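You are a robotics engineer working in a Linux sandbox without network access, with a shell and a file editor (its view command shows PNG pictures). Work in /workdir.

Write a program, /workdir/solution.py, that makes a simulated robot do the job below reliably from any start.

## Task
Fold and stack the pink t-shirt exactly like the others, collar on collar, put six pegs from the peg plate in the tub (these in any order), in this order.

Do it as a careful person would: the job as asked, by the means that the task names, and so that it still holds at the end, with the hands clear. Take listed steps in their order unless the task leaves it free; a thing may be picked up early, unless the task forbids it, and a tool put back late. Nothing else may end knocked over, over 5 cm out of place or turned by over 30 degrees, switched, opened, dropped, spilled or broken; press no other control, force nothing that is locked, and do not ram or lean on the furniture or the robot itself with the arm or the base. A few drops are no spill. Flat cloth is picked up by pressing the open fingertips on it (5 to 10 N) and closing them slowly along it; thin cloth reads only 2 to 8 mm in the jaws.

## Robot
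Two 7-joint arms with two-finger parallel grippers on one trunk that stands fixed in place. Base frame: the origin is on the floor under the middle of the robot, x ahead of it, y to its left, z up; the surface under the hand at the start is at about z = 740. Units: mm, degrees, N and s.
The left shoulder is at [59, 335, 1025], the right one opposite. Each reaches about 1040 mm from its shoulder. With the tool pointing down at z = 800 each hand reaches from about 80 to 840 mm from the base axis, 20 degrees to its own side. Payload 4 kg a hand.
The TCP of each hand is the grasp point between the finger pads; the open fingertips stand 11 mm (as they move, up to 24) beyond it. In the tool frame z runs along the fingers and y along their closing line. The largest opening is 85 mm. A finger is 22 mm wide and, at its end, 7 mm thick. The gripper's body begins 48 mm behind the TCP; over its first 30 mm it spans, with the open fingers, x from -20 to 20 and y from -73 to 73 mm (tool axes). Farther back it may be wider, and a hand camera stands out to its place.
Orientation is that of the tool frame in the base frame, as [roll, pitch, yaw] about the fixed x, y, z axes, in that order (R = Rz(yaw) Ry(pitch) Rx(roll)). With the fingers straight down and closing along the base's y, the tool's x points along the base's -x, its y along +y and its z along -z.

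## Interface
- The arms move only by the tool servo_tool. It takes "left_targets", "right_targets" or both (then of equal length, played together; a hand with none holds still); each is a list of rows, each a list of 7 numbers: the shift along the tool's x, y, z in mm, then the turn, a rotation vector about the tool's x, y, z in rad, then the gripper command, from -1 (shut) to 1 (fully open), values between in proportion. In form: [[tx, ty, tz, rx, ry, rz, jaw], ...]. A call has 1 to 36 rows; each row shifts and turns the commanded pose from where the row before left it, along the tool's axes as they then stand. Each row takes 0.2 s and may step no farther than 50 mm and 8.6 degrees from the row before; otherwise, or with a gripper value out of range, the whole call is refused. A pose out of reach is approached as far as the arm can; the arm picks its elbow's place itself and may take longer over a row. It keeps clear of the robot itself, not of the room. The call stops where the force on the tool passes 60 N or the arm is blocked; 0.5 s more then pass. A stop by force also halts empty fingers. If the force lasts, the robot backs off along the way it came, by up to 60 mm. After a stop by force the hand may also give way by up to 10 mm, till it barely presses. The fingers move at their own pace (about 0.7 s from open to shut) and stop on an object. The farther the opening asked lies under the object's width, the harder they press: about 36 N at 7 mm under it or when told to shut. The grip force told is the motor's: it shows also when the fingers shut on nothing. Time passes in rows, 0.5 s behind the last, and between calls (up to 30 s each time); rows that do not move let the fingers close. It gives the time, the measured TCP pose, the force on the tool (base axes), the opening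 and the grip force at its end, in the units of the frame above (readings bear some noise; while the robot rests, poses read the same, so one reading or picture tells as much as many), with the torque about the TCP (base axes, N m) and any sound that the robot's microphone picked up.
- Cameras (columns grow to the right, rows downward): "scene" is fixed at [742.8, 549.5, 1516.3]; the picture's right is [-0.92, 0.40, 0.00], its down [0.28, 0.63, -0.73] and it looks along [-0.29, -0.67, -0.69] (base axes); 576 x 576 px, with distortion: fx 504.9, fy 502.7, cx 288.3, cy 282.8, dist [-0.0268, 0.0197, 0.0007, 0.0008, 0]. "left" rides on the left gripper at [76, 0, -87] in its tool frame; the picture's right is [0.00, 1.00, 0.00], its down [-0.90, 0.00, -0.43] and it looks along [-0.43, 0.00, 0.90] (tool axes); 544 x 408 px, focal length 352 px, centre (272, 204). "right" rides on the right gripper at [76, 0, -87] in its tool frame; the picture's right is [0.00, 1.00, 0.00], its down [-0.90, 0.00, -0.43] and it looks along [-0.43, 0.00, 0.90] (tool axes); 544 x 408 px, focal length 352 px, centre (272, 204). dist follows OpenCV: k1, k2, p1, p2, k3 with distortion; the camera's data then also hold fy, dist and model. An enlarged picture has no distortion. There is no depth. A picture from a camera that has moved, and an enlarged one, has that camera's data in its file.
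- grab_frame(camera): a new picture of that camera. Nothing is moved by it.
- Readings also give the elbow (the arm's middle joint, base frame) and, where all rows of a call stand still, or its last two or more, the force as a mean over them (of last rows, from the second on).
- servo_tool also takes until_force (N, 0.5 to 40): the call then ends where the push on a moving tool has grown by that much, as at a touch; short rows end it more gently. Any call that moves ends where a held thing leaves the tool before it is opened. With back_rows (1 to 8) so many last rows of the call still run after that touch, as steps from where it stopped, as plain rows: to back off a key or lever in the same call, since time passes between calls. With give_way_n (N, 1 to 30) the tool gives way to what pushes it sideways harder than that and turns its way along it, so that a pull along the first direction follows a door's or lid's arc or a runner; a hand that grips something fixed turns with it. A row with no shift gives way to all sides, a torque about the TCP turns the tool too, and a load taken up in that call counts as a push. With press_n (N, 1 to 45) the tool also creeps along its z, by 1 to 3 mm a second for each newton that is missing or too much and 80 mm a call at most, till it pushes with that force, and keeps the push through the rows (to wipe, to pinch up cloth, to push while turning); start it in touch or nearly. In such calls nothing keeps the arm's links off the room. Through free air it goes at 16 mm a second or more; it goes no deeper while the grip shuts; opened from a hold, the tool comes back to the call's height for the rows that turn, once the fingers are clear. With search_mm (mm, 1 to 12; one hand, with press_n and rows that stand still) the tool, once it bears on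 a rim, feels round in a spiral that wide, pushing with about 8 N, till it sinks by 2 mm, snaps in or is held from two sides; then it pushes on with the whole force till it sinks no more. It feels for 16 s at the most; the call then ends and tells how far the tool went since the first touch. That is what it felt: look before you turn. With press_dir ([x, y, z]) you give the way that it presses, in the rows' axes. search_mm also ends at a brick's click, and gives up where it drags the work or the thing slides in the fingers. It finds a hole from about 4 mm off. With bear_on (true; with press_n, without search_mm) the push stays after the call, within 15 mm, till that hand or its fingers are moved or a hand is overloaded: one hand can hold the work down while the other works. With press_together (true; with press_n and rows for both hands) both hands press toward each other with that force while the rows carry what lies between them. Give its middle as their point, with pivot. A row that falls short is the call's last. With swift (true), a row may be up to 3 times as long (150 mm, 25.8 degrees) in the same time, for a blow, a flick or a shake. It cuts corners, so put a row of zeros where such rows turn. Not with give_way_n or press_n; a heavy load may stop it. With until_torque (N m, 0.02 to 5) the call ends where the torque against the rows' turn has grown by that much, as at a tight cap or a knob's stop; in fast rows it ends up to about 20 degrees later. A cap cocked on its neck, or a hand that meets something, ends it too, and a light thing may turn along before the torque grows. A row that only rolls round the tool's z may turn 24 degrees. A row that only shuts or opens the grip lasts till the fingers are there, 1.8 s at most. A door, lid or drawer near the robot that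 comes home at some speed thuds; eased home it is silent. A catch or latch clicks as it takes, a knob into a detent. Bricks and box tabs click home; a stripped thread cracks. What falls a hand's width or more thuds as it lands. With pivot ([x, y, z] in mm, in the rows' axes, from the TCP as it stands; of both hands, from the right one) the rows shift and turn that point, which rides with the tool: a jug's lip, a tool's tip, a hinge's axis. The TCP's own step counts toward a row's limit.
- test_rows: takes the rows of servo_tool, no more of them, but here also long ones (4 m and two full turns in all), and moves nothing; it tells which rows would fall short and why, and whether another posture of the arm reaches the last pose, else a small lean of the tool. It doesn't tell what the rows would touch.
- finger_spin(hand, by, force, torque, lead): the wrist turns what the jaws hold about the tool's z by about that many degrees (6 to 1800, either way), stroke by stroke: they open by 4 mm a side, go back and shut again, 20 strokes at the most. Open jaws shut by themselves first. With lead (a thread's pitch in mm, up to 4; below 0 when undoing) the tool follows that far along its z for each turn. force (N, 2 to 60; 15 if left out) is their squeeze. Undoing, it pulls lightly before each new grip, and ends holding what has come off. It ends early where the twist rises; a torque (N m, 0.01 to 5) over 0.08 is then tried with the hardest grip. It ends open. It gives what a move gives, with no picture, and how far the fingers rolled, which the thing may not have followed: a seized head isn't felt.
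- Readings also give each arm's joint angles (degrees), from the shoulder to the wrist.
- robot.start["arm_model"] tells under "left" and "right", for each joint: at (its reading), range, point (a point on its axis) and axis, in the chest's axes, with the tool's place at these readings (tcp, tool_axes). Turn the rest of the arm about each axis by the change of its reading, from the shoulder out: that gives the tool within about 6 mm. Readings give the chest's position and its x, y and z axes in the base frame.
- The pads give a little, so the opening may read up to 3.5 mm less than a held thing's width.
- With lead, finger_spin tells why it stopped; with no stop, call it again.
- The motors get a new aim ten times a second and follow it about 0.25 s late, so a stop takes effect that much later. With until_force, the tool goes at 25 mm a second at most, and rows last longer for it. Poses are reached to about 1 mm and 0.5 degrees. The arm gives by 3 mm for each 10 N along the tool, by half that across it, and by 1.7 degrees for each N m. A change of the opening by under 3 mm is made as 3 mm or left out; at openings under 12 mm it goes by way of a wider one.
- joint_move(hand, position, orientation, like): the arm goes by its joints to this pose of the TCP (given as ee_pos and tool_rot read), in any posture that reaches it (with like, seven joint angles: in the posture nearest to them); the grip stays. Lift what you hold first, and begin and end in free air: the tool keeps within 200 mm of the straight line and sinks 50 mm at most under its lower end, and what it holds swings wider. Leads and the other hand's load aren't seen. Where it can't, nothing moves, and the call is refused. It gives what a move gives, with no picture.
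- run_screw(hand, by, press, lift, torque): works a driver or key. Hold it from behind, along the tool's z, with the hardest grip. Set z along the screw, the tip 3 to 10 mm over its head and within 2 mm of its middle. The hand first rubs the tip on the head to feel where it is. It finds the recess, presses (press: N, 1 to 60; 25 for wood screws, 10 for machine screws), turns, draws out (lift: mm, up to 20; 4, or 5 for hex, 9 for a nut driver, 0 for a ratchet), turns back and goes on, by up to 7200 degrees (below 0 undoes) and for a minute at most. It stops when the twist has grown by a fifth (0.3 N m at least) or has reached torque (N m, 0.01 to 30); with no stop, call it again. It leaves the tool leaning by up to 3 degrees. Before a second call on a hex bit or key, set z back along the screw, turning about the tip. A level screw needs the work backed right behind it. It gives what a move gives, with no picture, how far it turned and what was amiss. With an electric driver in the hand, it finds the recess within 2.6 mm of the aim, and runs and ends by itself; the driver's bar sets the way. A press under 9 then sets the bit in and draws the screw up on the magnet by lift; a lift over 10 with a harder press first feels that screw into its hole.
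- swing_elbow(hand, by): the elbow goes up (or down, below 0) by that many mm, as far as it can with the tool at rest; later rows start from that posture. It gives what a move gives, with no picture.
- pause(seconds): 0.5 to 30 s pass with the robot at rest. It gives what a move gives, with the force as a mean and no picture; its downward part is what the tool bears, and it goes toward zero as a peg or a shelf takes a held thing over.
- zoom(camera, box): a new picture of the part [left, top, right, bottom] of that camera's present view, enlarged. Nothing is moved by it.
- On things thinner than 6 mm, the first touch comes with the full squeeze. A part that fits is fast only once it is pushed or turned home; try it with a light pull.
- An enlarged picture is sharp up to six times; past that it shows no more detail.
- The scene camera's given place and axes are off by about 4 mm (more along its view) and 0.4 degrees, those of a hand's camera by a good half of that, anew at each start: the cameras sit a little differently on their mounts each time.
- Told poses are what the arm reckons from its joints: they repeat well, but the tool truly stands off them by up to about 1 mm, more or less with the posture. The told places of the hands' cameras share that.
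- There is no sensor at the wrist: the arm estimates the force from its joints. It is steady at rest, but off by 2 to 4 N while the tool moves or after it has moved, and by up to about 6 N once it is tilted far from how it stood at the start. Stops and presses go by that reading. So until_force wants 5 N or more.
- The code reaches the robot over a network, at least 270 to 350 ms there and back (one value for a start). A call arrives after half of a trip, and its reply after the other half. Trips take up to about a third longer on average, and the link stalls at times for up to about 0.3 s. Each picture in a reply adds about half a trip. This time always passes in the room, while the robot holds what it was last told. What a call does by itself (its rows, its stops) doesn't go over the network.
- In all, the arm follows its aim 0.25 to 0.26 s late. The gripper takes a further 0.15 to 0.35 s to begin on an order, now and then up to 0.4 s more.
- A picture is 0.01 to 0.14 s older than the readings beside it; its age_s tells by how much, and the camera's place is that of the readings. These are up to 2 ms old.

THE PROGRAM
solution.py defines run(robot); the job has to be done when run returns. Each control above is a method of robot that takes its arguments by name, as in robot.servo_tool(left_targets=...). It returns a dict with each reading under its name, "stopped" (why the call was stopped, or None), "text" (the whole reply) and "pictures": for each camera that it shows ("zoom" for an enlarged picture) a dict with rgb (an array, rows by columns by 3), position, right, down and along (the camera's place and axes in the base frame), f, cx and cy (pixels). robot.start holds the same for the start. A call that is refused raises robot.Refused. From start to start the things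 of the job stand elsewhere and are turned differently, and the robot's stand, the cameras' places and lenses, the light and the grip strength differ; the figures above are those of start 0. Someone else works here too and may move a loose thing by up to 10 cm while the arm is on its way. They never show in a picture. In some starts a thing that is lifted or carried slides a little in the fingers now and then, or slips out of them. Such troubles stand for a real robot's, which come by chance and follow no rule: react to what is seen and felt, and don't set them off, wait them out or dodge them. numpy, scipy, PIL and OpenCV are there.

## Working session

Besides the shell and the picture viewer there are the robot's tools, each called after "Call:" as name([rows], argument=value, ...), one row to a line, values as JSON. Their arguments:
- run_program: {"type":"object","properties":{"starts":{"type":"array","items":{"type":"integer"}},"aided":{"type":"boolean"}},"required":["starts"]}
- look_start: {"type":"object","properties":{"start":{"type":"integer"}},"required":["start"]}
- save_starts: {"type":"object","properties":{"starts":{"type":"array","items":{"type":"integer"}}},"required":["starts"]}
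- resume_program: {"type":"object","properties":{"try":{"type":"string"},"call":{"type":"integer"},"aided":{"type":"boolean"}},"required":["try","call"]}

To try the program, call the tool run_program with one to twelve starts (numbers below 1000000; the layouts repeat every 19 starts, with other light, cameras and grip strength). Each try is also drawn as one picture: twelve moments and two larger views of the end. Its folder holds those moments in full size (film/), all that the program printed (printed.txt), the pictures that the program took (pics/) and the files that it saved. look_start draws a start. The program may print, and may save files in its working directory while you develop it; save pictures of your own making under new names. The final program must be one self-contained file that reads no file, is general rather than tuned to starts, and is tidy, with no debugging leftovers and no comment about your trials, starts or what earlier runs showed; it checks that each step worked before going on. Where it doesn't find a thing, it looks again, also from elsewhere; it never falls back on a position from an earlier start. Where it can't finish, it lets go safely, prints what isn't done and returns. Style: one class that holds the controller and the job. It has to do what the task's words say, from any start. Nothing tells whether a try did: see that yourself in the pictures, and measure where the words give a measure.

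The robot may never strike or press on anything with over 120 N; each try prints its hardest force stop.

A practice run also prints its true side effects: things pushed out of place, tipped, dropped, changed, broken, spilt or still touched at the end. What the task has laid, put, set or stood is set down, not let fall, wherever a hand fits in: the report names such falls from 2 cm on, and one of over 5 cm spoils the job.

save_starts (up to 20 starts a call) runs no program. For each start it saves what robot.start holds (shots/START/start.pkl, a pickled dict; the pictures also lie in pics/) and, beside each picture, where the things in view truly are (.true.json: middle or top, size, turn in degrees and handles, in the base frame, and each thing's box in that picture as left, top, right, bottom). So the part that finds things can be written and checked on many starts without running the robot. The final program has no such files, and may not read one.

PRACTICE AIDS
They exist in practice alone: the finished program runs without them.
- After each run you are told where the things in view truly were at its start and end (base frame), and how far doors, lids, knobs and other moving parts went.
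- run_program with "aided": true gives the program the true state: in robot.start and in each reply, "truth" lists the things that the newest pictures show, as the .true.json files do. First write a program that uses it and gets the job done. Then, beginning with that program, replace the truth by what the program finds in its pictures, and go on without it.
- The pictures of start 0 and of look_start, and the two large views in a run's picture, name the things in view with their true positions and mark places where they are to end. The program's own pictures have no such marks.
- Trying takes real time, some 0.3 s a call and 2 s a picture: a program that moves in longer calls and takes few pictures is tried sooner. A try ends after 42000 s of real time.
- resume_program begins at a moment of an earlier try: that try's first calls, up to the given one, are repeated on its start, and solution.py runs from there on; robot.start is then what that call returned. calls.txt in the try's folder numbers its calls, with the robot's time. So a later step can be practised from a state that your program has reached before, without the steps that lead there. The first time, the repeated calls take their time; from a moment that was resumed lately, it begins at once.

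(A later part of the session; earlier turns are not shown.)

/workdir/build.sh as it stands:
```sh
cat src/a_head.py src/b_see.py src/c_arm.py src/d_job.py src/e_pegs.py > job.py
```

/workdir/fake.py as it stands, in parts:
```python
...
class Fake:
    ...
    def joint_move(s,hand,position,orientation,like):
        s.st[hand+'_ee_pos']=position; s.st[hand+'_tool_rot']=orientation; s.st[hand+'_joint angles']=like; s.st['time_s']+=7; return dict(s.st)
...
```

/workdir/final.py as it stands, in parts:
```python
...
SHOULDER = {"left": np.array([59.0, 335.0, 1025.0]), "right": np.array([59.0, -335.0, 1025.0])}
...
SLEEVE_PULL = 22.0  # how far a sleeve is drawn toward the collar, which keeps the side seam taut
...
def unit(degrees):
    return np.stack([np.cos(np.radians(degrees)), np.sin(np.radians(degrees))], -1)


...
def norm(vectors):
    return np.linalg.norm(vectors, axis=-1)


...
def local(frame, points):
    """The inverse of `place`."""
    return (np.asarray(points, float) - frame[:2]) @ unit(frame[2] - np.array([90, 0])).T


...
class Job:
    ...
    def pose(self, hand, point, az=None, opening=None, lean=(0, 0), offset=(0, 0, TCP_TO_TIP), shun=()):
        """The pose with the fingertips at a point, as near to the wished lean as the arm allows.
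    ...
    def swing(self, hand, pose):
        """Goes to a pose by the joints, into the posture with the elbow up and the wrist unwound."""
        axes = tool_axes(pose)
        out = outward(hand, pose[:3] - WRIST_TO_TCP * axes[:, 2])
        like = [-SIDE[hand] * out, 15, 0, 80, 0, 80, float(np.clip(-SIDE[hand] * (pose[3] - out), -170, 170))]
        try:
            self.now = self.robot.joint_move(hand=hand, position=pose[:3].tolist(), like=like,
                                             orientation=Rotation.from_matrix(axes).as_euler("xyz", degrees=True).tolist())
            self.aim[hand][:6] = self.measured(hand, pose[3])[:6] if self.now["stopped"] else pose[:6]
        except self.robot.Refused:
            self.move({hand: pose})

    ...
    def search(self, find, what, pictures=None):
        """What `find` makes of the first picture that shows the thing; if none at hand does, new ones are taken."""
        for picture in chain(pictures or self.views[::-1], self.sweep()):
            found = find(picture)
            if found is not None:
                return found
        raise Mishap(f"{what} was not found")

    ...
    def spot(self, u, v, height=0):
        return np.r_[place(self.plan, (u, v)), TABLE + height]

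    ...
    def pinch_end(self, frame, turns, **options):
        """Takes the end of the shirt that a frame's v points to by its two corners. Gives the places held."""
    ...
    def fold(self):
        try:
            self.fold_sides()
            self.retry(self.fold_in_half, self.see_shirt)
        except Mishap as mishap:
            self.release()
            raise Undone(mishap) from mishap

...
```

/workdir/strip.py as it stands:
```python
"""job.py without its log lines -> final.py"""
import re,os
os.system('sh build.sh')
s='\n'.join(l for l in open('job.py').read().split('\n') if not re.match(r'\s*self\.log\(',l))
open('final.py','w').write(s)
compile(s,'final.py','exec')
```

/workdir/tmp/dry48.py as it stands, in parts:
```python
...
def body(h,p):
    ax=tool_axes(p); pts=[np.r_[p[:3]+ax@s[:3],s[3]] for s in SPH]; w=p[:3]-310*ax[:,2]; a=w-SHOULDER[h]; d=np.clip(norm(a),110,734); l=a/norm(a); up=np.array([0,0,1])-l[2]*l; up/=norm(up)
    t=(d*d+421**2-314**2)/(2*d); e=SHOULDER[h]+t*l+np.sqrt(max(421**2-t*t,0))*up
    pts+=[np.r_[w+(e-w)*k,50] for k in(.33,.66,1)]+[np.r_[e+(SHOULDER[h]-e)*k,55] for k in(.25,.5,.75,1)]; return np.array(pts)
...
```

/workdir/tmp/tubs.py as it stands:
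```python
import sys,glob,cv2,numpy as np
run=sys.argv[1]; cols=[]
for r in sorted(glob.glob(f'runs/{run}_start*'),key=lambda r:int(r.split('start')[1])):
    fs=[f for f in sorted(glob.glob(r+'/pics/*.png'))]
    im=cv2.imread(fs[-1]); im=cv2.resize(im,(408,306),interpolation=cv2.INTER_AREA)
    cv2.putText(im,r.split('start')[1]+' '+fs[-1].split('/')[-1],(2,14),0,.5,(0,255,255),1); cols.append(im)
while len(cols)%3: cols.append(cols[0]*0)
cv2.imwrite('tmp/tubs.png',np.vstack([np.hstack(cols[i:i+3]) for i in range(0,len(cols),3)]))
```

View /workdir/tmp/v.png

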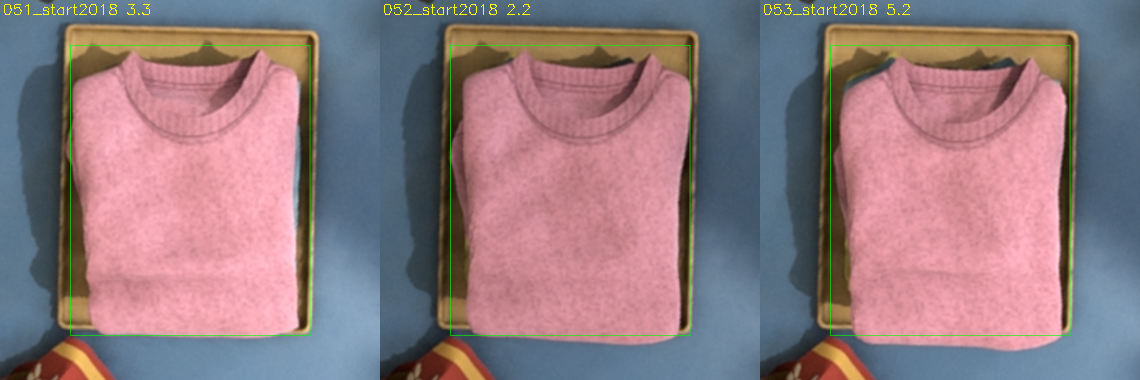

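```bash
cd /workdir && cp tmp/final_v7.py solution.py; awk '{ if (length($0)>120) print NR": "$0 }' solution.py
```

```text
40: HALF_SHIRT = np.array([(0, 13), (51, 0), (62, 13), (135, 44), (247, 114), (198, 195), (162, 185), (162, 437), (0, 437)], float)
54: # Directions in which the left and the right hand seek corners of the outline: out to their own side, and toward the robot.
239:     arcs = [sample(picture, shade, place(frame, np.dstack([u + shift, v - 0.0135 * u ** 2])), TABLE + 6) for shift in range(-10, 11, 5)]
321:         if 62 < length < 92 and 11 < width < 38 and vivid and np.percentile(around, 60) < 0.66 * np.percentile(inside, 75):
428:         # From the map: the table's cells, front edge and right end, and the room at each cell for cloth, fingertips and hands.
479:             return max(norm(self.pose(hand, point)[4:6]) + 0.01 * norm(point - SHOULDER[hand]) for point in map(np.array, points))
506:             cut = re.search(r"row (\d+)", stopped + "".join(str(text) for key, text in self.now.items() if "out of reach" in key))
519:             if not resumes or not stopped and any(norm(self.aim[hand][:3] - path[done][:3]) > 30 for hand, path in paths.items()):
521:             return self.move({hand: path[done + (not stopped):] for hand, path in paths.items()}, step, resumes - 1, **options)
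531:                                              orientation=Rotation.from_matrix(axes).as_euler("xyz", degrees=True).tolist())
557:             self.move({each: self.raised(each, aim, np.clip(920 - aim[2], 0, 200)) for each, aim in self.aim.items()}, resumes=0)
706:         points = np.c_[spot + inset[:, None] * unit(inward) + centred * edges[:, :1] * unit(az), np.full(len(az), level)]
799:             return np.subtract(self.now["right_contact_force"], self.now["left_contact_force"])[:2] @ unit(self.plan[2] - 90) / 2
847:         self.move({hand: [self.pose(hand, self.spot(u, v, height)) for v, height in ((315, 246), (175, 136), (35, 46))]})
879:         """Spreads a shirt that lies anyhow. Each lay makes one more of its corners flop out sideways or trail behind."""
943:         self.move({hand: self.arc(hand, np.r_[place(self.frame, target), TABLE + height], turn, -lean * over, 0.36)}, 35)
959:         tip, *lower = (local(self.frame, self.side_corner(side, 0, lambda v: (top < v) & (v < 260))[0]) for top in (0, 110, 145))
969:         self.carry_over(side, (side * (2 * crease - reach) + tip[0] - u, v - SLEEVE_PULL), 18 if side > 0 else 26, 0, 45)
1040:         taken = (np.abs(local(packet, self.cells) - (0, 5)) < size / 2 + (0, 5)).all(-1)  # the fingers need room at the fold
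1049:             return 4 * np.maximum(20 - gap, 0) + 0.7 * np.maximum(jut - 15, 0) + 5 * np.maximum(self.front + 55 - frames[..., 0], 0)
1063:                 cost += sum(weight * np.maximum(reach - most - over, 0) for over, weight in ((-120, 0.15), (0, 1), (25, 10)))
1070:                 detour = sum((crowding(frames) + stretch(frames, hand, u)).max(0) + 0.02 * length for frames, length in legs)
1148:         held = self.pinch_end(packet, twists, opening=46, bias=0, deepest=6, centred=True)  # farther in, the lower layer is missed
1156:         # The hanging collar comes down to one side if it is off the middle or the fold is askew, so the lay starts to the other.
1238:         depths = [-1 if self.ring is None else cv2.pointPolygonTest(self.ring.astype(np.float32), tuple(spot), True) for spot in spots]
```

```bash
cd /workdir && cp -r src tmp/src_v7 && cat > tmp/e51.py <<'E'
import glob
files={f:open(f).read() for f in glob.glob('/workdir/src/[a-e]_*.py')}
def rep(old,new):
    hit=[f for f,t in files.items() if old in t]; assert len(hit)==1 and files[hit[0]].count(old)==1,(old,hit)
    files[hit[0]]=files[hit[0]].replace(old,new)
def brk(before,after,indent):
    rep(before+' '+after,before+'\n'+' '*indent+after)
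brk('(198, 195),','(162, 185)',23)
rep('# Directions in which the left and the right hand seek corners of the outline: out to their own side, and toward the robot.',
    '# Directions in which the left and the right hand seek corners of the outline: out to their side, and toward the robot.')
brk('TABLE + 6)','for shift in range(-10, 11, 5)]',12)
rep('if 62 < length < 92 and 11 < width < 38 and vivid and np.percentile(around, 60) < 0.66 * np.percentile(inside, 75):',
    'if (62 < length < 92 and 11 < width < 38 and vivid\n                and np.percentile(around, 60) < 0.66 * np.percentile(inside, 75)):')
rep("# From the map: the table's cells, front edge and right end, and the room at each cell for cloth, fingertips and hands.",
    "# From the map: the table's cells, front edge and right end, and the room for cloth, fingertips and hands.")
brk('norm(point - SHOULDER[hand])','for point in map(np.array, points))',23)
brk('re.search(r"row (\\d+)",','stopped + "".join(',28)
brk('path[done][:3]) > 30','for hand, path in paths.items()):',50)
brk('for hand, path in paths.items()},','step, resumes - 1, **options)',29)
rep('''self.robot.joint_move(hand=hand, position=pose[:3].tolist(), like=like,
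                                             orientation=''','''self.robot.joint_move(
                hand=hand, position=pose[:3].tolist(), like=like,
                orientation=''')
brk('np.clip(920 - aim[2], 0, 200))','for each, aim in self.aim.items()}',23)
brk('edges[:, :1] * unit(az),','np.full(len(az), level)]',23)
rep('return np.subtract(self.now["right_contact_force"], self.now["left_contact_force"])[:2] @ unit(self.plan[2] - 90) / 2',
    'return (np.subtract(self.now["right_contact_force"], self.now["left_contact_force"])[:2]\n                    @ unit(self.plan[2] - 90) / 2)')
brk('self.spot(u, v, height))','for v, height in ((315, 246)',26)
rep('Each lay makes one more of its corners flop out sideways or trail behind.','Each lay makes one more of its corners flop out or trail behind.')
brk('TABLE + height], turn,','-lean * over, 0.36)}, 35)',34)
brk('(v < 260))[0])','for top in (0, 110, 145))',23)
brk('v - SLEEVE_PULL),','18 if side > 0 else 26, 0, 45)',24)
rep('        taken = (np.abs(local(packet, self.cells) - (0, 5)) < size / 2 + (0, 5)).all(-1)  # the fingers need room at the fold',
    '        # The fingers need some room at the fold.\n        taken = (np.abs(local(packet, self.cells) - (0, 5)) < size / 2 + (0, 5)).all(-1)')
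rep('return 4 * np.maximum(20 - gap, 0) + 0.7 * np.maximum(jut - 15, 0) + 5 * np.maximum(self.front + 55 - frames[..., 0], 0)',
    'return (4 * np.maximum(20 - gap, 0) + 0.7 * np.maximum(jut - 15, 0)\n                    + 5 * np.maximum(self.front + 55 - frames[..., 0], 0))')
brk('reach - most - over, 0)','for over, weight in',28)
brk('+ 0.02 * length','for frames, length in legs)',29)
rep('        held = self.pinch_end(packet, twists, opening=46, bias=0, deepest=6, centred=True)  # farther in, the lower layer is missed',
    '        # A pinch farther in from the fold would miss the lower layer.\n        held = self.pinch_end(packet, twists, opening=46, bias=0, deepest=6, centred=True)')
rep('# The hanging collar comes down to one side if it is off the middle or the fold is askew, so the lay starts to the other.',
    '# The hanging collar strays to one side if it is off the middle or the fold is askew; the lay makes up for that.')
brk('tuple(spot), True)','for spot in spots]',18)
for f,t in files.items(): open(f,'w').write(t)
E
python3 tmp/e51.py && python3 strip.py && python3 - <<'E'
import ast
def d(f):
    t=ast.parse(open(f).read())
    for n in ast.walk(t):
        if isinstance(n,(ast.FunctionDef,ast.ClassDef,ast.Module)) and ast.get_docstring(n): n.body[0].value.value=''
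    return ast.dump(t)
print('same code:',d('final.py')==d('tmp/final_v7.py'), 'longest line',max(map(len,open('final.py').read().split('\n'))))
E
cp final.py solution.py && cp final.py tmp/final_v7b.py; grep -n "open(\|self.log\|pickle\|truth\|import" solution.py; python3 -c "print([(s,s%19) for s in (2026,2027,2028,2029,2030,2031,2032,31337,64017,250004,612345,888887)])"
```

```text
same code: True longest line 120
8:import re
9:from contextlib import suppress
10:from itertools import chain, product
12:import cv2
13:import numpy as np
14:from scipy import ndimage
15:from scipy.optimize import least_squares
16:from scipy.spatial import cKDTree
17:from scipy.spatial.transform import Rotation
[(2026, 12), (2027, 13), (2028, 14), (2029, 15), (2030, 16), (2031, 17), (2032, 18), (31337, 6), (64017, 6), (250004, 2), (612345, 13), (888887, 10)]
```

Call:
run_program(starts=[2026,2027,2028,2029,2030,2031,2032,31337,64022,250006,612339,888877])

```text
start 2026: the program ran to its end; ended at 515 s after 206 calls; force stops 0; side effects: none; picture: runs/054_start2026/film.png
truly, at the start (base frame, mm): pink t-shirt middle [801.0, 7.0, 772.0], its own corners (two of the hem, then the upper outer ends) [[880.0, 4.0, 741.0], [807.0, 3.0, 741.0], [762.0, 111.0, 741.0], [848.0, -75.0, 741.0]], the middle of its top edge [720.0, 39.0, 745.0], 21% lying open; peg middle [438.0, -24.0, 752.0], turned -169.0 degrees; tub top [593.0, -9.0, 744.0], turned 0.0 degrees; peg middle [421.0, 89.0, 752.0], turned 10.0 degrees; peg middle [404.0, 125.0, 752.0], turned -164.0 degrees; peg middle [438.0, 15.0, 752.0], turned 17.0 degrees; peg middle [455.0, -59.0, 752.0], turned 13.0 degrees; peg middle [421.0, 51.0, 752.0], turned -167.0 degrees; grooved post middle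 [550.0, 315.0, 829.0], turned -90.0 degrees; grooved post middle [550.0, 365.0, 829.0], turned -90.0 degrees; grooved post middle [550.0, 415.0, 829.0], turned -90.0 degrees; corner knob middle [470.0, 310.0, 752.0], turned -90.0 degrees; corner knob middle [470.0, 365.0, 752.0], turned -90.0 degrees; top frame middle [350.0, 320.0, 745.0], turned -90.0 degrees; corner knob middle [470.0, 420.0, 752.0], turned -90.0 degrees; peg plate middle [430.0, 33.0, 745.0], turned -167.0 degrees
truly, at the end (base frame, mm): pink t-shirt middle [416.0, -652.0, 806.0], its own corners (two of the hem, then the upper outer ends) [[473.0, -650.0, 812.0], [458.0, -670.0, 791.0], [460.0, -629.0, 824.0], [468.0, -663.0, 799.0]], the middle of its top edge [527.0, -704.0, 787.0], 25% lying open; peg middle [599.0, -18.0, 752.0], turned -8.0 degrees; tub top [596.0, -10.0, 744.0], turned -1.0 degrees; peg middle [593.0, 9.0, 753.0], turned -168.0 degrees; peg middle [610.0, -16.0, 768.0], turned 60.0 degrees; peg middle [595.0, -9.0, 769.0], turned -120.0 degrees; peg middle [600.0, -23.0, 784.0], turned -5.0 degrees; peg middle [594.0, 2.0, 785.0], turned 176.0 degrees; grooved post middle [550.0, 415.0, 829.0], turned -90.0 degrees; grooved post middle [550.0, 365.0, 829.0], turned -90.0 degrees; grooved post middle [550.0, 315.0, 829.0], turned -90.0 degrees; peg plate middle [430.0, 33.0, 745.0], turned -167.0 degrees; corner knob middle [470.0, 420.0, 752.0], turned -90.0 degrees; corner knob middle [470.0, 365.0, 752.0], turned -90.0 degrees

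start 2027: the program ran to its end; ended at 623 s after 233 calls; force stops 0; side effects: none; picture: runs/054_start2027/film.png
truly, at the start (base frame, mm): pink t-shirt middle [807.0, -11.0, 772.0], its own corners (two of the hem, then the upper outer ends) [[887.0, -12.0, 741.0], [814.0, -15.0, 741.0], [765.0, 91.0, 741.0], [857.0, -92.0, 741.0]], the middle of its top edge [725.0, 17.0, 745.0], 21% lying open; peg middle [386.0, 28.0, 752.0], turned 67.0 degrees; tub top [585.0, 0.0, 744.0], turned -5.0 degrees; peg middle [418.0, 5.0, 752.0], turned -116.0 degrees; peg middle [348.0, 35.0, 752.0], turned -109.0 degrees; peg middle [456.0, -2.0, 752.0], turned 70.0 degrees; peg middle [316.0, 58.0, 752.0], turned 65.0 degrees; peg middle [278.0, 66.0, 752.0], turned -113.0 degrees; grooved post middle [550.0, 315.0, 829.0], turned -90.0 degrees; grooved post middle [550.0, 365.0, 829.0], turned -90.0 degrees; corner knob middle [470.0, 310.0, 752.0], turned -90.0 degrees; grooved post middle [550.0, 415.0, 829.0], turned -90.0 degrees; corner knob middle [470.0, 365.0, 752.0], turned -90.0 degrees; top frame middle [350.0, 320.0, 745.0], turned -90.0 degrees; corner knob middle [470.0, 420.0, 752.0], turned -90.0 degrees; tub middle [585.0, 0.0, 778.0], turned -5.0 degrees
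truly, at the end (base frame, mm): pink t-shirt middle [417.0, -691.0, 800.0], its own corners (two of the hem, then the upper outer ends) [[463.0, -609.0, 796.0], [477.0, -708.0, 787.0], [487.0, -659.0, 804.0], [491.0, -697.0, 792.0]], the middle of its top edge [545.0, -649.0, 779.0], 30% lying open; peg middle [588.0, -9.0, 752.0], turned 1.0 degrees; tub top [584.0, 0.0, 744.0], turned -3.0 degrees; peg middle [584.0, 16.0, 752.0], turned -175.0 degrees; peg middle [592.0, -1.0, 768.0], turned 69.0 degrees; peg middle [572.0, 4.0, 768.0], turned -111.0 degrees; peg middle [584.0, -11.0, 784.0], turned -3.0 degrees; peg middle [582.0, 10.0, 784.0], turned 172.0 degrees; peg plate middle [366.0, 32.0, 745.0], turned 67.0 degrees; folded blue t-shirt middle [428.0, -687.0, 775.0], turned -70.0 degrees

start 2028: the program ran to its end; ended at 544 s after 209 calls; force stops 0; side effects: none; picture: runs/054_start2028/film.png
truly, at the start (base frame, mm): pink t-shirt middle [864.0, 110.0, 772.0], its own corners (two of the hem, then the upper outer ends) [[943.0, 112.0, 741.0], [870.0, 106.0, 741.0], [818.0, 211.0, 741.0], [916.0, 31.0, 741.0]], the middle of its top edge [781.0, 136.0, 745.0], 20% lying open; peg middle [496.0, 196.0, 752.0], turned 135.0 degrees; tub top [646.0, 45.0, 744.0], turned -8.0 degrees; peg middle [443.0, 142.0, 752.0], turned 139.0 degrees; peg middle [389.0, 88.0, 752.0], turned 132.0 degrees; peg middle [368.0, 56.0, 752.0], turned -42.0 degrees; peg middle [421.0, 109.0, 752.0], turned -45.0 degrees; peg middle [475.0, 163.0, 752.0], turned -47.0 degrees; grooved post middle [600.0, 415.0, 829.0], turned -90.0 degrees; tub middle [646.0, 45.0, 778.0], turned -8.0 degrees; grooved post middle [600.0, 465.0, 829.0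], turned -90.0 degrees; corner knob middle [520.0, 410.0, 752.0], turned -90.0 degrees; top frame middle [400.0, 420.0, 745.0], turned -90.0 degrees; grooved post middle [600.0, 515.0, 829.0], turned -90.0 degrees; corner knob middle [520.0, 465.0, 752.0], turned -90.0 degrees; peg plate middle [432.0, 126.0, 745.0], turned -45.0 degrees
truly, at the end (base frame, mm): pink t-shirt middle [445.0, -628.0, 801.0], its own corners (two of the hem, then the upper outer ends) [[518.0, -594.0, 793.0], [478.0, -686.0, 792.0], [499.0, -601.0, 801.0], [485.0, -693.0, 791.0]], the middle of its top edge [575.0, -664.0, 787.0], 31% lying open; peg middle [638.0, 32.0, 752.0], turned -60.0 degrees; tub top [642.0, 40.0, 744.0], turned -8.0 degrees; peg middle [649.0, 45.0, 752.0], turned 120.0 degrees; peg middle [648.0, 30.0, 768.0], turned 9.0 degrees; peg middle [638.0, 51.0, 768.0], turned -169.0 degrees; peg middle [634.0, 33.0, 784.0], turned -64.0 degrees; peg middle [649.0, 49.0, 784.0], turned 115.0 degrees; peg plate middle [432.0, 126.0, 745.0], turned -45.0 degrees

start 2029: the program ran to its end; ended at 513 s after 206 calls; force stops 0; side effects: none; picture: runs/054_start2029/film.png
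truly, at the start (base frame, mm): pink t-shirt middle [903.0, 108.0, 772.0], its own corners (two of the hem, then the upper outer ends) [[982.0, 100.0, 741.0], [909.0, 104.0, 741.0], [870.0, 214.0, 741.0], [944.0, 23.0, 741.0]], the middle of its top edge [823.0, 144.0, 745.0], 21% lying open; peg middle [420.0, 172.0, 752.0], turned 41.0 degrees; tub top [690.0, 128.0, 744.0], turned -9.0 degrees; peg middle [524.0, 62.0, 752.0], turned 46.0 degrees; peg middle [472.0, 117.0, 752.0], turned 43.0 degrees; peg middle [388.0, 195.0, 752.0], turned -137.0 degrees; peg middle [492.0, 84.0, 752.0], turned -140.0 degrees; peg middle [440.0, 139.0, 752.0], turned -133.0 degrees; top frame middle [450.0, 420.0, 745.0], turned -90.0 degrees; grooved post middle [650.0, 415.0, 829.0], turned -90.0 degrees; corner knob middle [570.0, 410.0, 752.0], turned -90.0 degrees; grooved post middle [650.0, 465.0, 829.0], turned -90.0 degrees; corner knob middle [570.0, 465.0, 752.0], turned -90.0 degrees; grooved post middle [650.0, 515.0, 829.0], turned -90.0 degrees; peg plate middle [456.0, 128.0, 745.0], turned 43.0 degrees; corner knob middle [570.0, 520.0, 752.0], turned -90.0 degrees
truly, at the end (base frame, mm): pink t-shirt middle [491.0, -583.0, 801.0], its own corners (two of the hem, then the upper outer ends) [[550.0, -551.0, 793.0], [542.0, -633.0, 796.0], [527.0, -538.0, 806.0], [574.0, -578.0, 795.0]], the middle of its top edge [624.0, -589.0, 788.0], 28% lying open; peg middle [689.0, 121.0, 752.0], turned -53.0 degrees; tub top [694.0, 129.0, 744.0], turned -10.0 degrees; peg middle [699.0, 137.0, 752.0], turned 127.0 degrees; peg middle [697.0, 120.0, 768.0], turned 19.0 degrees; peg middle [686.0, 141.0, 768.0], turned -160.0 degrees; peg middle [688.0, 122.0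, 784.0], turned -53.0 degrees; peg middle [703.0, 135.0, 784.0], turned 122.0 degrees; peg plate middle [456.0, 128.0, 745.0], turned 43.0 degrees; folded blue t-shirt middle [505.0, -582.0, 775.0], turned -87.0 degrees

start 2030: the program ran to its end; ended at 517 s after 211 calls; force stops 0; side effects: none; picture: runs/054_start2030/film.png
truly, at the start (base frame, mm): pink t-shirt middle [774.0, 99.0, 772.0], its own corners (two of the hem, then the upper outer ends) [[852.0, 109.0, 741.0], [781.0, 96.0, 741.0], [717.0, 194.0, 741.0], [834.0, 26.0, 741.0]], the middle of its top edge [688.0, 116.0, 745.0], 20% lying open; peg middle [344.0, 9.0, 752.0], turned -179.0 degrees; tub top [579.0, 162.0, 744.0], turned -21.0 degrees; peg middle [345.0, 123.0, 752.0], turned 0.0 degrees; peg middle [354.0, -29.0, 752.0], turned 3.0 degrees; peg middle [349.0, 47.0, 752.0], turned 7.0 degrees; peg middle [335.0, 160.0, 752.0], turned -174.0 degrees; peg middle [339.0, 84.0, 752.0], turned -177.0 degrees; grooved post middle [550.0, 415.0, 829.0], turned -90.0 degrees; grooved post middle [550.0, 465.0, 829.0], turned -90.0 degrees; corner knob middle [470.0, 410.0, 752.0], turned -90.0 degrees; grooved post middle [550.0, 515.0, 829.0], turned -90.0 degrees; corner knob middle [470.0, 465.0, 752.0], turned -90.0 degrees; tub middle [579.0, 162.0, 778.0], turned -21.0 degrees; top frame middle [350.0, 420.0, 745.0], turned -90.0 degrees; corner knob middle [470.0, 520.0, 752.0], turned -90.0 degrees
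truly, at the end (base frame, mm): pink t-shirt middle [388.0, -539.0, 804.0], its own corners (two of the hem, then the upper outer ends) [[451.0, -531.0, 792.0], [388.0, -617.0, 803.0], [450.0, -506.0, 803.0], [422.0, -573.0, 787.0]], the middle of its top edge [512.0, -593.0, 787.0], 28% lying open; peg middle [572.0, 148.0, 752.0], turned -55.0 degrees; tub top [574.0, 156.0, 744.0], turned -22.0 degrees; peg middle [586.0, 164.0, 753.0], turned 129.0 degrees; peg middle [580.0, 142.0, 768.0], turned 12.0 degrees; peg middle [576.0, 159.0, 770.0], turned -168.0 degrees; peg middle [562.0, 142.0, 784.0], turned -45.0 degrees; peg middle [582.0, 159.0, 786.0], turned 123.0 degrees; folded blue t-shirt middle [406.0, -550.0, 775.0], turned -110.0 degrees; folded yellow t-shirt middle [415.0, -547.0, 754.0], turned -112.0 degrees; peg plate middle [344.0, 66.0, 745.0], turned -177.0 degrees; clothes tray middle [412.0, -547.0, 746.0], turned -111.0 degrees

start 2031: the program ran to its end; ended at 531 s after 211 calls; force stops 0; side effects: none; picture: runs/054_start2031/film.png
truly, at the start (base frame, mm): pink t-shirt middle [892.0, 7.0, 772.0], its own corners (two of the hem, then the upper outer ends) [[967.0, 33.0, 741.0], [899.0, 5.0, 741.0], [816.0, 87.0, 741.0], [966.0, -52.0, 741.0]], the middle of its top edge [805.0, 5.0, 745.0], 21% lying open; peg middle [496.0, -32.0, 752.0], turned 130.0 degrees; tub top [703.0, 63.0, 744.0], turned -1.0 degrees; peg middle [470.0, -61.0, 752.0], turned -54.0 degrees; peg middle [408.0, -105.0, 752.0], turned -51.0 degrees; peg middle [558.0, 12.0, 752.0], turned 126.0 degrees; peg middle [531.0, -16.0, 752.0], turned -56.0 degrees; peg middle [434.0, -77.0, 752.0], turned 123.0 degrees; grooved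 post middle [650.0, 315.0, 829.0], turned -90.0 degrees; grooved post middle [650.0, 365.0, 829.0], turned -90.0 degrees; corner knob middle [570.0, 310.0, 752.0], turned -90.0 degrees; top frame middle [450.0, 320.0, 745.0], turned -90.0 degrees; grooved post middle [650.0, 415.0, 829.0], turned -90.0 degrees; corner knob middle [570.0, 365.0, 752.0], turned -90.0 degrees; peg plate middle [483.0, -47.0, 745.0], turned -54.0 degrees; tub middle [703.0, 63.0, 778.0], turned -1.0 degrees
truly, at the end (base frame, mm): pink t-shirt middle [531.0, -710.0, 802.0], its own corners (two of the hem, then the upper outer ends) [[568.0, -664.0, 793.0], [570.0, -732.0, 802.0], [557.0, -638.0, 802.0], [596.0, -743.0, 787.0]], the middle of its top edge [647.0, -639.0, 784.0], 28% lying open; peg middle [699.0, 57.0, 752.0], turned -57.0 degrees; tub top [703.0, 65.0, 744.0], turned -3.0 degrees; peg middle [715.0, 70.0, 752.0], turned 128.0 degrees; peg middle [703.0, 54.0, 768.0], turned 15.0 degrees; peg middle [700.0, 77.0, 768.0], turned -165.0 degrees; peg middle [693.0, 57.0, 784.0], turned -56.0 degrees; peg middle [714.0, 71.0, 784.0], turned 117.0 degrees; peg plate middle [483.0, -47.0, 745.0], turned -54.0 degrees; folded blue t-shirt middle [546.0, -706.0, 775.0], turned -65.0 degrees; folded yellow t-shirt middle [554.0, -699.0, 754.0], turned -68.0 degrees

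start 2032: the program ran to its end; ended at 535 s after 206 calls; force stops 0; side effects: none; picture: runs/054_start2032/film.png
truly, at the start (base frame, mm): pink t-shirt middle [844.0, 42.0, 772.0], its own corners (two of the hem, then the upper outer ends) [[921.0, 62.0, 741.0], [851.0, 40.0, 741.0], [777.0, 130.0, 741.0], [912.0, -23.0, 741.0]], the middle of its top edge [757.0, 49.0, 745.0], 21% lying open; peg middle [385.0, -15.0, 752.0], turned 129.0 degrees; tub top [643.0, -17.0, 744.0], turned 8.0 degrees; peg middle [476.0, 54.0, 752.0], turned -52.0 degrees; peg middle [419.0, 4.0, 752.0], turned -45.0 degrees; peg middle [361.0, -45.0, 752.0], turned -49.0 degrees; peg middle [500.0, 85.0, 752.0], turned 134.0 degrees; peg middle [442.0, 35.0, 752.0], turned 131.0 degrees; grooved post middle [600.0, 365.0, 829.0], turned -90.0 degrees; grooved post middle [600.0, 415.0, 829.0], turned -90.0 degrees; corner knob middle [520.0, 360.0, 752.0], turned -90.0 degrees; tub middle [643.0, -17.0, 778.0], turned 8.0 degrees; top frame middle [400.0, 370.0, 745.0], turned -90.0 degrees; grooved post middle [600.0, 465.0, 829.0], turned -90.0 degrees; corner knob middle [520.0, 415.0, 752.0], turned -90.0 degrees; peg plate middle [430.0, 20.0, 745.0], turned 131.0 degrees
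truly, at the end (base frame, mm): pink t-shirt middle [420.0, -641.0, 800.0], its own corners (two of the hem, then the upper outer ends) [[492.0, -611.0, 790.0], [493.0, -667.0, 795.0], [435.0, -607.0, 804.0], [469.0, -672.0, 797.0]], the middle of its top edge [546.0, -611.0, 788.0], 29% lying open; peg middle [653.0, -21.0, 752.0], turned 174.0 degrees; tub top [654.0, -16.0, 744.0], turned 7.0 degrees; peg middle [657.0, 1.0, 753.0], turned -10.0 degrees; peg middle [655.0, -13.0, 770.0], turned 63.0 degrees; peg middle [637.0, -11.0, 768.0], turned 73.0 degrees; peg middle [659.0, -44.0, 775.0], turned -169.0 degrees; peg middle [653.0, -4.0, 786.0], turned 175.0 degrees; grooved post middle [600.0, 465.0, 829.0], turned -90.0 degrees; grooved post middle [600.0, 415.0, 829.0], turned -90.0 degrees; grooved post middle [600.0, 365.0, 829.0], turned -90.0 degrees; corner knob middle [520.0, 470.0, 752.0], turned -90.0 degrees; peg plate middle [430.0, 20.0, 745.0], turned 131.0 degrees; corner knob middle [520.0, 415.0, 752.0], turned -90.0 degrees; top frame middle [400.0, 370.0, 745.0], turned -90.0 degrees; corner knob middle [520.0, 360.0, 752.0], turned -90.0 degrees

start 31337: the program ran to its end; ended at 646 s after 266 calls; force stops 0; side effects: none; picture: runs/054_start31337/film.png
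truly, at the start (base frame, mm): pink t-shirt middle [934.0, -155.0, 772.0], its own corners (two of the hem, then the upper outer ends) [[1012.0, -140.0, 741.0], [941.0, -158.0, 741.0], [872.0, -64.0, 741.0], [999.0, -224.0, 741.0]], the middle of its top edge [848.0, -144.0, 745.0], 21% lying open; peg middle [468.0, -137.0, 752.0], turned -1.0 degrees; peg middle [461.0, -213.0, 752.0], turned -5.0 degrees; peg middle [456.0, -174.0, 752.0], turned 173.0 degrees; peg middle [475.0, -61.0, 752.0], turned -8.0 degrees; peg middle [470.0, -23.0, 752.0], turned 178.0 degrees; peg middle [463.0, -98.0, 752.0], turned 175.0 degrees; top frame middle [500.0, 170.0, 745.0], turned -90.0 degrees; grooved post middle [700.0, 165.0, 829.0], turned -90.0 degrees; corner knob middle [620.0, 160.0, 752.0], turned -90.0 degrees; grooved post middle [700.0, 215.0, 829.0], turned -90.0 degrees; corner knob middle [620.0, 215.0, 752.0], turned -90.0 degrees; peg plate middle [465.0, -118.0, 745.0], turned 175.0 degrees; grooved post middle [700.0, 265.0, 829.0], turned -90.0 degrees; corner knob middle [620.0, 270.0, 752.0], turned -90.0 degrees; tub middle [741.0, -193.0, 778.0], turned -13.0 degrees
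truly, at the end (base frame, mm): pink t-shirt middle [567.0, -799.0, 804.0], its own corners (two of the hem, then the upper outer ends) [[614.0, -807.0, 801.0], [617.0, -834.0, 796.0], [623.0, -765.0, 818.0], [626.0, -834.0, 800.0]], the middle of its top edge [692.0, -820.0, 787.0], 27% lying open; peg middle [752.0, -204.0, 768.0], turned 42.0 degrees; peg middle [734.0, -194.0, 769.0], turned -145.0 degrees; peg middle [741.0, -210.0, 784.0], turned -15.0 degrees; peg middle [748.0, -187.0, 786.0], turned 151.0 degrees; peg plate middle [465.0, -123.0, 745.0], turned 175.0 degrees; grooved post middle [700.0, 265.0, 829.0], turned -90.0 degrees

start 64022: the program ran to its end; ended at 576 s after 248 calls; force stops 0; side effects: none; picture: runs/054_start64022/film.png
truly, at the start (base frame, mm): pink t-shirt middle [843.0, -287.0, 772.0], its own corners (two of the hem, then the upper outer ends) [[919.0, -264.0, 741.0], [851.0, -289.0, 741.0], [772.0, -202.0, 741.0], [914.0, -349.0, 741.0]], the middle of its top edge [756.0, -284.0, 745.0], 20% lying open; peg middle [405.0, -319.0, 752.0], turned 13.0 degrees; tub top [635.0, -279.0, 744.0], turned -5.0 degrees; peg middle [391.0, -244.0, 752.0], turned 10.0 degrees; peg middle [362.0, -134.0, 752.0], turned -170.0 degrees; peg middle [376.0, -208.0, 752.0], turned -166.0 degrees; peg middle [390.0, -283.0, 752.0], turned -173.0 degrees; peg middle [377.0, -169.0, 752.0], turned 8.0 degrees; top frame middle [400.0, 70.0, 745.0], turned -90.0 degrees; grooved post middle [600.0, 65.0, 829.0], turned -90.0 degrees; corner knob middle [520.0, 60.0, 752.0], turned -90.0 degrees; peg plate middle [383.0, -226.0, 745.0], turned 10.0 degrees; grooved post middle [600.0, 115.0, 829.0],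 turned -90.0 degrees; corner knob middle [520.0, 115.0, 752.0], turned -90.0 degrees; grooved post middle [600.0, 165.0, 829.0], turned -90.0 degrees; corner knob middle [520.0, 170.0, 752.0], turned -90.0 degrees
truly, at the end (base frame, mm): pink t-shirt middle [454.0, -910.0, 797.0], its own corners (two of the hem, then the upper outer ends) [[507.0, -839.0, 787.0], [545.0, -934.0, 790.0], [467.0, -857.0, 805.0], [526.0, -918.0, 792.0]], the middle of its top edge [573.0, -868.0, 787.0], 31% lying open; peg middle [633.0, -295.0, 752.0], turned -31.0 degrees; tub top [634.0, -287.0, 744.0], turned -7.0 degrees; peg middle [638.0, -274.0, 753.0], turned 148.0 degrees; peg middle [641.0, -306.0, 768.0], turned 30.0 degrees; peg middle [629.0, -294.0, 768.0], turned -150.0 degrees; peg middle [629.0, -303.0, 788.0], turned -26.0 degrees; peg middle [636.0, -272.0, 783.0], turned 153.0 degrees; grooved post middle [600.0, 165.0, 829.0], turned -90.0 degrees; grooved post middle [600.0, 115.0, 829.0], turned -90.0 degrees; peg plate middle [383.0, -226.0, 745.0], turned 10.0 degrees; corner knob middle [520.0, 170.0, 752.0], turned -90.0 degrees; grooved post middle [600.0, 65.0, 829.0], turned -90.0 degrees; corner knob middle [520.0, 115.0, 752.0], turned -90.0 degrees

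start 250006: the program ran to its end; ended at 529 s after 210 calls; force stops 0; side effects: none; picture: runs/054_start250006/film.png
truly, at the start (base frame, mm): pink t-shirt middle [737.0, 227.0, 772.0], its own corners (two of the hem, then the upper outer ends) [[816.0, 216.0, 741.0], [743.0, 222.0, 741.0], [708.0, 333.0, 741.0], [776.0, 140.0, 741.0]], the middle of its top edge [659.0, 265.0, 745.0], 21% lying open; peg middle [352.0, 322.0, 752.0], turned 167.0 degrees; tub top [537.0, 312.0, 744.0], turned -1.0 degrees; peg middle [335.0, 248.0, 752.0], turned 171.0 degrees; peg middle [318.0, 174.0, 752.0], turned 164.0 degrees; peg middle [334.0, 209.0, 752.0], turned -13.0 degrees; peg middle [351.0, 283.0, 752.0], turned -15.0 degrees; peg middle [317.0, 135.0, 752.0], turned -10.0 degrees; peg plate middle [335.0, 228.0, 745.0], turned -13.0 degrees; grooved post middle [500.0, 565.0, 829.0], turned -90.0 degrees; grooved post middle [500.0, 615.0, 829.0], turned -90.0 degrees; grooved post middle [500.0, 665.0, 829.0], turned -90.0 degrees; corner knob middle [420.0, 560.0, 752.0], turned -90.0 degrees; tub middle [537.0, 312.0, 778.0], turned -1.0 degrees; corner knob middle [420.0, 615.0, 752.0], turned -90.0 degrees; top frame middle [300.0, 570.0, 745.0], turned -90.0 degrees
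truly, at the end (base frame, mm): pink t-shirt middle [353.0, -448.0, 800.0], its own corners (two of the hem, then the upper outer ends) [[412.0, -391.0, 794.0], [420.0, -455.0, 791.0], [382.0, -400.0, 808.0], [421.0, -469.0, 807.0]], the middle of its top edge [486.0, -455.0, 787.0], 29% lying open; peg middle [535.0, 302.0, 752.0], turned -38.0 degrees; tub top [536.0, 308.0, 744.0], turned 0.0 degrees; peg middle [547.0, 323.0, 753.0], turned 146.0 degrees; peg middle [544.0, 294.0, 768.0], turned 26.0 degrees; peg middle [533.0, 310.0, 769.0], turned -159.0 degrees; peg middle [530.0, 295.0, 784.0], turned -37.0 degrees; peg middle [542.0, 317.0, 786.0], turned 143.0 degrees; peg plate middle [335.0, 228.0, 745.0], turned -13.0 degrees; folded blue t-shirt middle [369.0, -443.0, 775.0], turned -82.0 degrees; folded yellow t-shirt middle [381.0, -433.0, 754.0], turned -85.0 degrees; clothes tray middle [374.0, -438.0, 746.0], turned -84.0 degrees

start 612339: the program ran to its end; ended at 509 s after 204 calls; force stops 0; side effects: none; picture: runs/054_start612339/film.png
truly, at the start (base frame, mm): pink t-shirt middle [768.0, 307.0, 772.0], its own corners (two of the hem, then the upper outer ends) [[847.0, 314.0, 741.0], [775.0, 303.0, 741.0], [715.0, 403.0, 741.0], [826.0, 232.0, 741.0]], the middle of its top edge [684.0, 326.0, 745.0], 21% lying open; peg middle [321.0, 401.0, 752.0], turned -174.0 degrees; tub top [601.0, 249.0, 744.0], turned -1.0 degrees; peg middle [349.0, 213.0, 752.0], turned 9.0 degrees; peg middle [333.0, 364.0, 752.0], turned 4.0 degrees; peg middle [341.0, 289.0, 752.0], turned 6.0 degrees; peg middle [329.0, 325.0, 752.0], turned -170.0 degrees; peg middle [337.0, 250.0, 752.0], turned -177.0 degrees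; tub middle [601.0, 249.0, 778.0], turned -1.0 degrees; peg plate middle [335.0, 307.0, 745.0], turned 6.0 degrees; top frame middle [350.0, 620.0, 745.0], turned -90.0 degrees; grooved post middle [550.0, 615.0, 829.0], turned -90.0 degrees; corner knob middle [470.0, 610.0, 752.0], turned -90.0 degrees; grooved post middle [550.0, 665.0, 829.0], turned -90.0 degrees; corner knob middle [470.0, 665.0, 752.0], turned -90.0 degrees
truly, at the end (base frame, mm): pink t-shirt middle [380.0, -391.0, 802.0], its own corners (two of the hem, then the upper outer ends) [[466.0, -363.0, 792.0], [429.0, -434.0, 796.0], [404.0, -331.0, 816.0], [445.0, -404.0, 804.0]], the middle of its top edge [506.0, -411.0, 787.0], 28% lying open; peg middle [594.0, 243.0, 769.0], turned -161.0 degrees; peg middle [587.0, 226.0, 784.0], turned -44.0 degrees; peg middle [599.0, 244.0, 785.0], turned 134.0 degrees; folded blue t-shirt middle [398.0, -402.0, 775.0], turned -101.0 degrees; peg plate middle [334.0, 314.0, 745.0], turned 6.0 degrees; folded yellow t-shirt middle [407.0, -404.0, 754.0], turned -104.0 degrees; clothes tray middle [404.0, -398.0, 746.0], turned -102.0 degrees

start 888877: the program ran to its end; ended at 556 s after 220 calls; force stops 0; side effects: none; picture: runs/054_start888877/film.png
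truly, at the start (base frame, mm): pink t-shirt middle [868.0, -22.0, 772.0], its own corners (two of the hem, then the upper outer ends) [[947.0, -19.0, 741.0], [875.0, -26.0, 741.0], [820.0, 77.0, 741.0], [922.0, -100.0, 741.0]], the middle of its top edge [784.0, 2.0, 745.0], 20% lying open; peg middle [449.0, 68.0, 752.0], turned -159.0 degrees; tub top [640.0, 22.0, 744.0], turned -6.0 degrees; peg middle [443.0, 107.0, 752.0], turned 18.0 degrees; peg middle [497.0, -36.0, 752.0], turned 21.0 degrees; peg middle [476.0, -3.0, 752.0], turned -161.0 degrees; peg middle [470.0, 36.0, 752.0], turned 25.0 degrees; peg middle [422.0, 139.0, 752.0], turned -156.0 degrees; grooved post middle [600.0, 315.0, 829.0], turned -90.0 degrees; grooved post middle [600.0, 365.0, 829.0], turned -90.0 degrees; grooved post middle [600.0, 415.0, 829.0], turned -90.0 degrees; corner knob middle [520.0, 310.0, 752.0], turned -90.0 degrees; corner knob middle [520.0, 365.0, 752.0], turned -90.0 degrees; corner knob middle [520.0, 420.0, 752.0], turned -90.0 degrees; top frame middle [400.0, 320.0, 745.0], turned -90.0 degrees; tub middle [640.0, 22.0, 778.0], turned -6.0 degrees
truly, at the end (base frame, mm): pink t-shirt middle [468.0, -746.0, 802.0], its own corners (two of the hem, then the upper outer ends) [[517.0, -680.0, 796.0], [525.0, -763.0, 790.0], [485.0, -715.0, 805.0], [522.0, -764.0, 803.0]], the middle of its top edge [588.0, -688.0, 787.0], 28% lying open; peg middle [635.0, 10.0, 752.0], turned -62.0 degrees; tub top [640.0, 16.0, 744.0], turned -7.0 degrees; peg middle [650.0, 22.0, 752.0], turned 122.0 degrees; peg middle [642.0, 6.0, 768.0], turned 6.0 degrees; peg middle [637.0, 26.0, 768.0], turned -172.0 degrees; peg middle [631.0, 12.0, 784.0], turned -64.0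 degrees; peg middle [649.0, 22.0, 784.0], turned 115.0 degrees; peg plate middle [460.0, 52.0, 745.0], turned -159.0 degrees
```

```bash
cd /workdir; cat runs/054_*/printed.txt; N=400 python3 tmp/fin2.py 054; python3 tmp/tubs.py 054
```

```text
2026 167_right beyond sides [-13.  -2.] fold/collar [19. -8.] size [174. 240.] turn 3 tray off [ 2.  1. -1.] pile in tray [ 4. -8.] [ 4. -7.]
2027 192_right beyond sides [ 4. -2.] fold/collar [ 6. 15.] size [190. 250.] turn -1 tray off [-1.  3.  0.] pile in tray [ 5. -6.] [ 3. -6.]
2028 168_right beyond sides [ 6. -3.] fold/collar [13. 11.] size [192. 252.] turn -1 tray off [ 7.  1. -1.] pile in tray [ 4. -9.] [ 4. -8.]
2029 166_right beyond sides [1. 2.] fold/collar [ 5. 15.] size [193. 249.] turn -2 tray off [-4.  7. -1.] pile in tray [ 5. -5.] [ 4. -5.]
2030 172_right beyond sides [ -2. -11.] fold/collar [15.  7.] size [176. 251.] turn 2 tray off [-2. -4. -1.] pile in tray [ 4. -5.] [ 4. -5.]
2031 172_right beyond sides [  3. -12.] fold/collar [ 3. 15.] size [179. 248.] turn 4 tray off [-1.  4. -1.] pile in tray [ 4. -7.] [ 4. -8.]
2032 166_right beyond sides [ 5. -0.] fold/collar [ 8. -0.] size [194. 236.] turn 1 tray off [-1.  9. -1.] pile in tray [ 4. -5.] [ 3. -6.]
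31337 234_right beyond sides [ -1. -12.] fold/collar [-3.  7.] size [176. 233.] turn 2 tray off [-6.  8. -2.] pile in tray [ 4. -5.] [ 3. -4.]
64022 213_right beyond sides [1. 7.] fold/collar [11.  9.] size [198. 250.] turn -5 tray off [ 1. -0.  1.] pile in tray [ 4. -6.] [ 4. -5.]
250006 169_right beyond sides [-2.  3.] fold/collar [ 5. 10.] size [190. 244.] turn -5 tray off [  2. -10.   0.] pile in tray [ 4. -5.] [ 5. -5.]
612339 163_right beyond sides [ 9. -2.] fold/collar [4. 5.] size [196. 238.] turn 6 tray off [  0. -10.  -0.] pile in tray [ 5. -6.] [ 5. -5.]
888877 180_right beyond sides [-2. -7.] fold/collar [12.  6.] size [181. 247.] turn 0 tray off [ 2.  1. -0.] pile in tray [ 4. -7.] [ 4. -7.]
```

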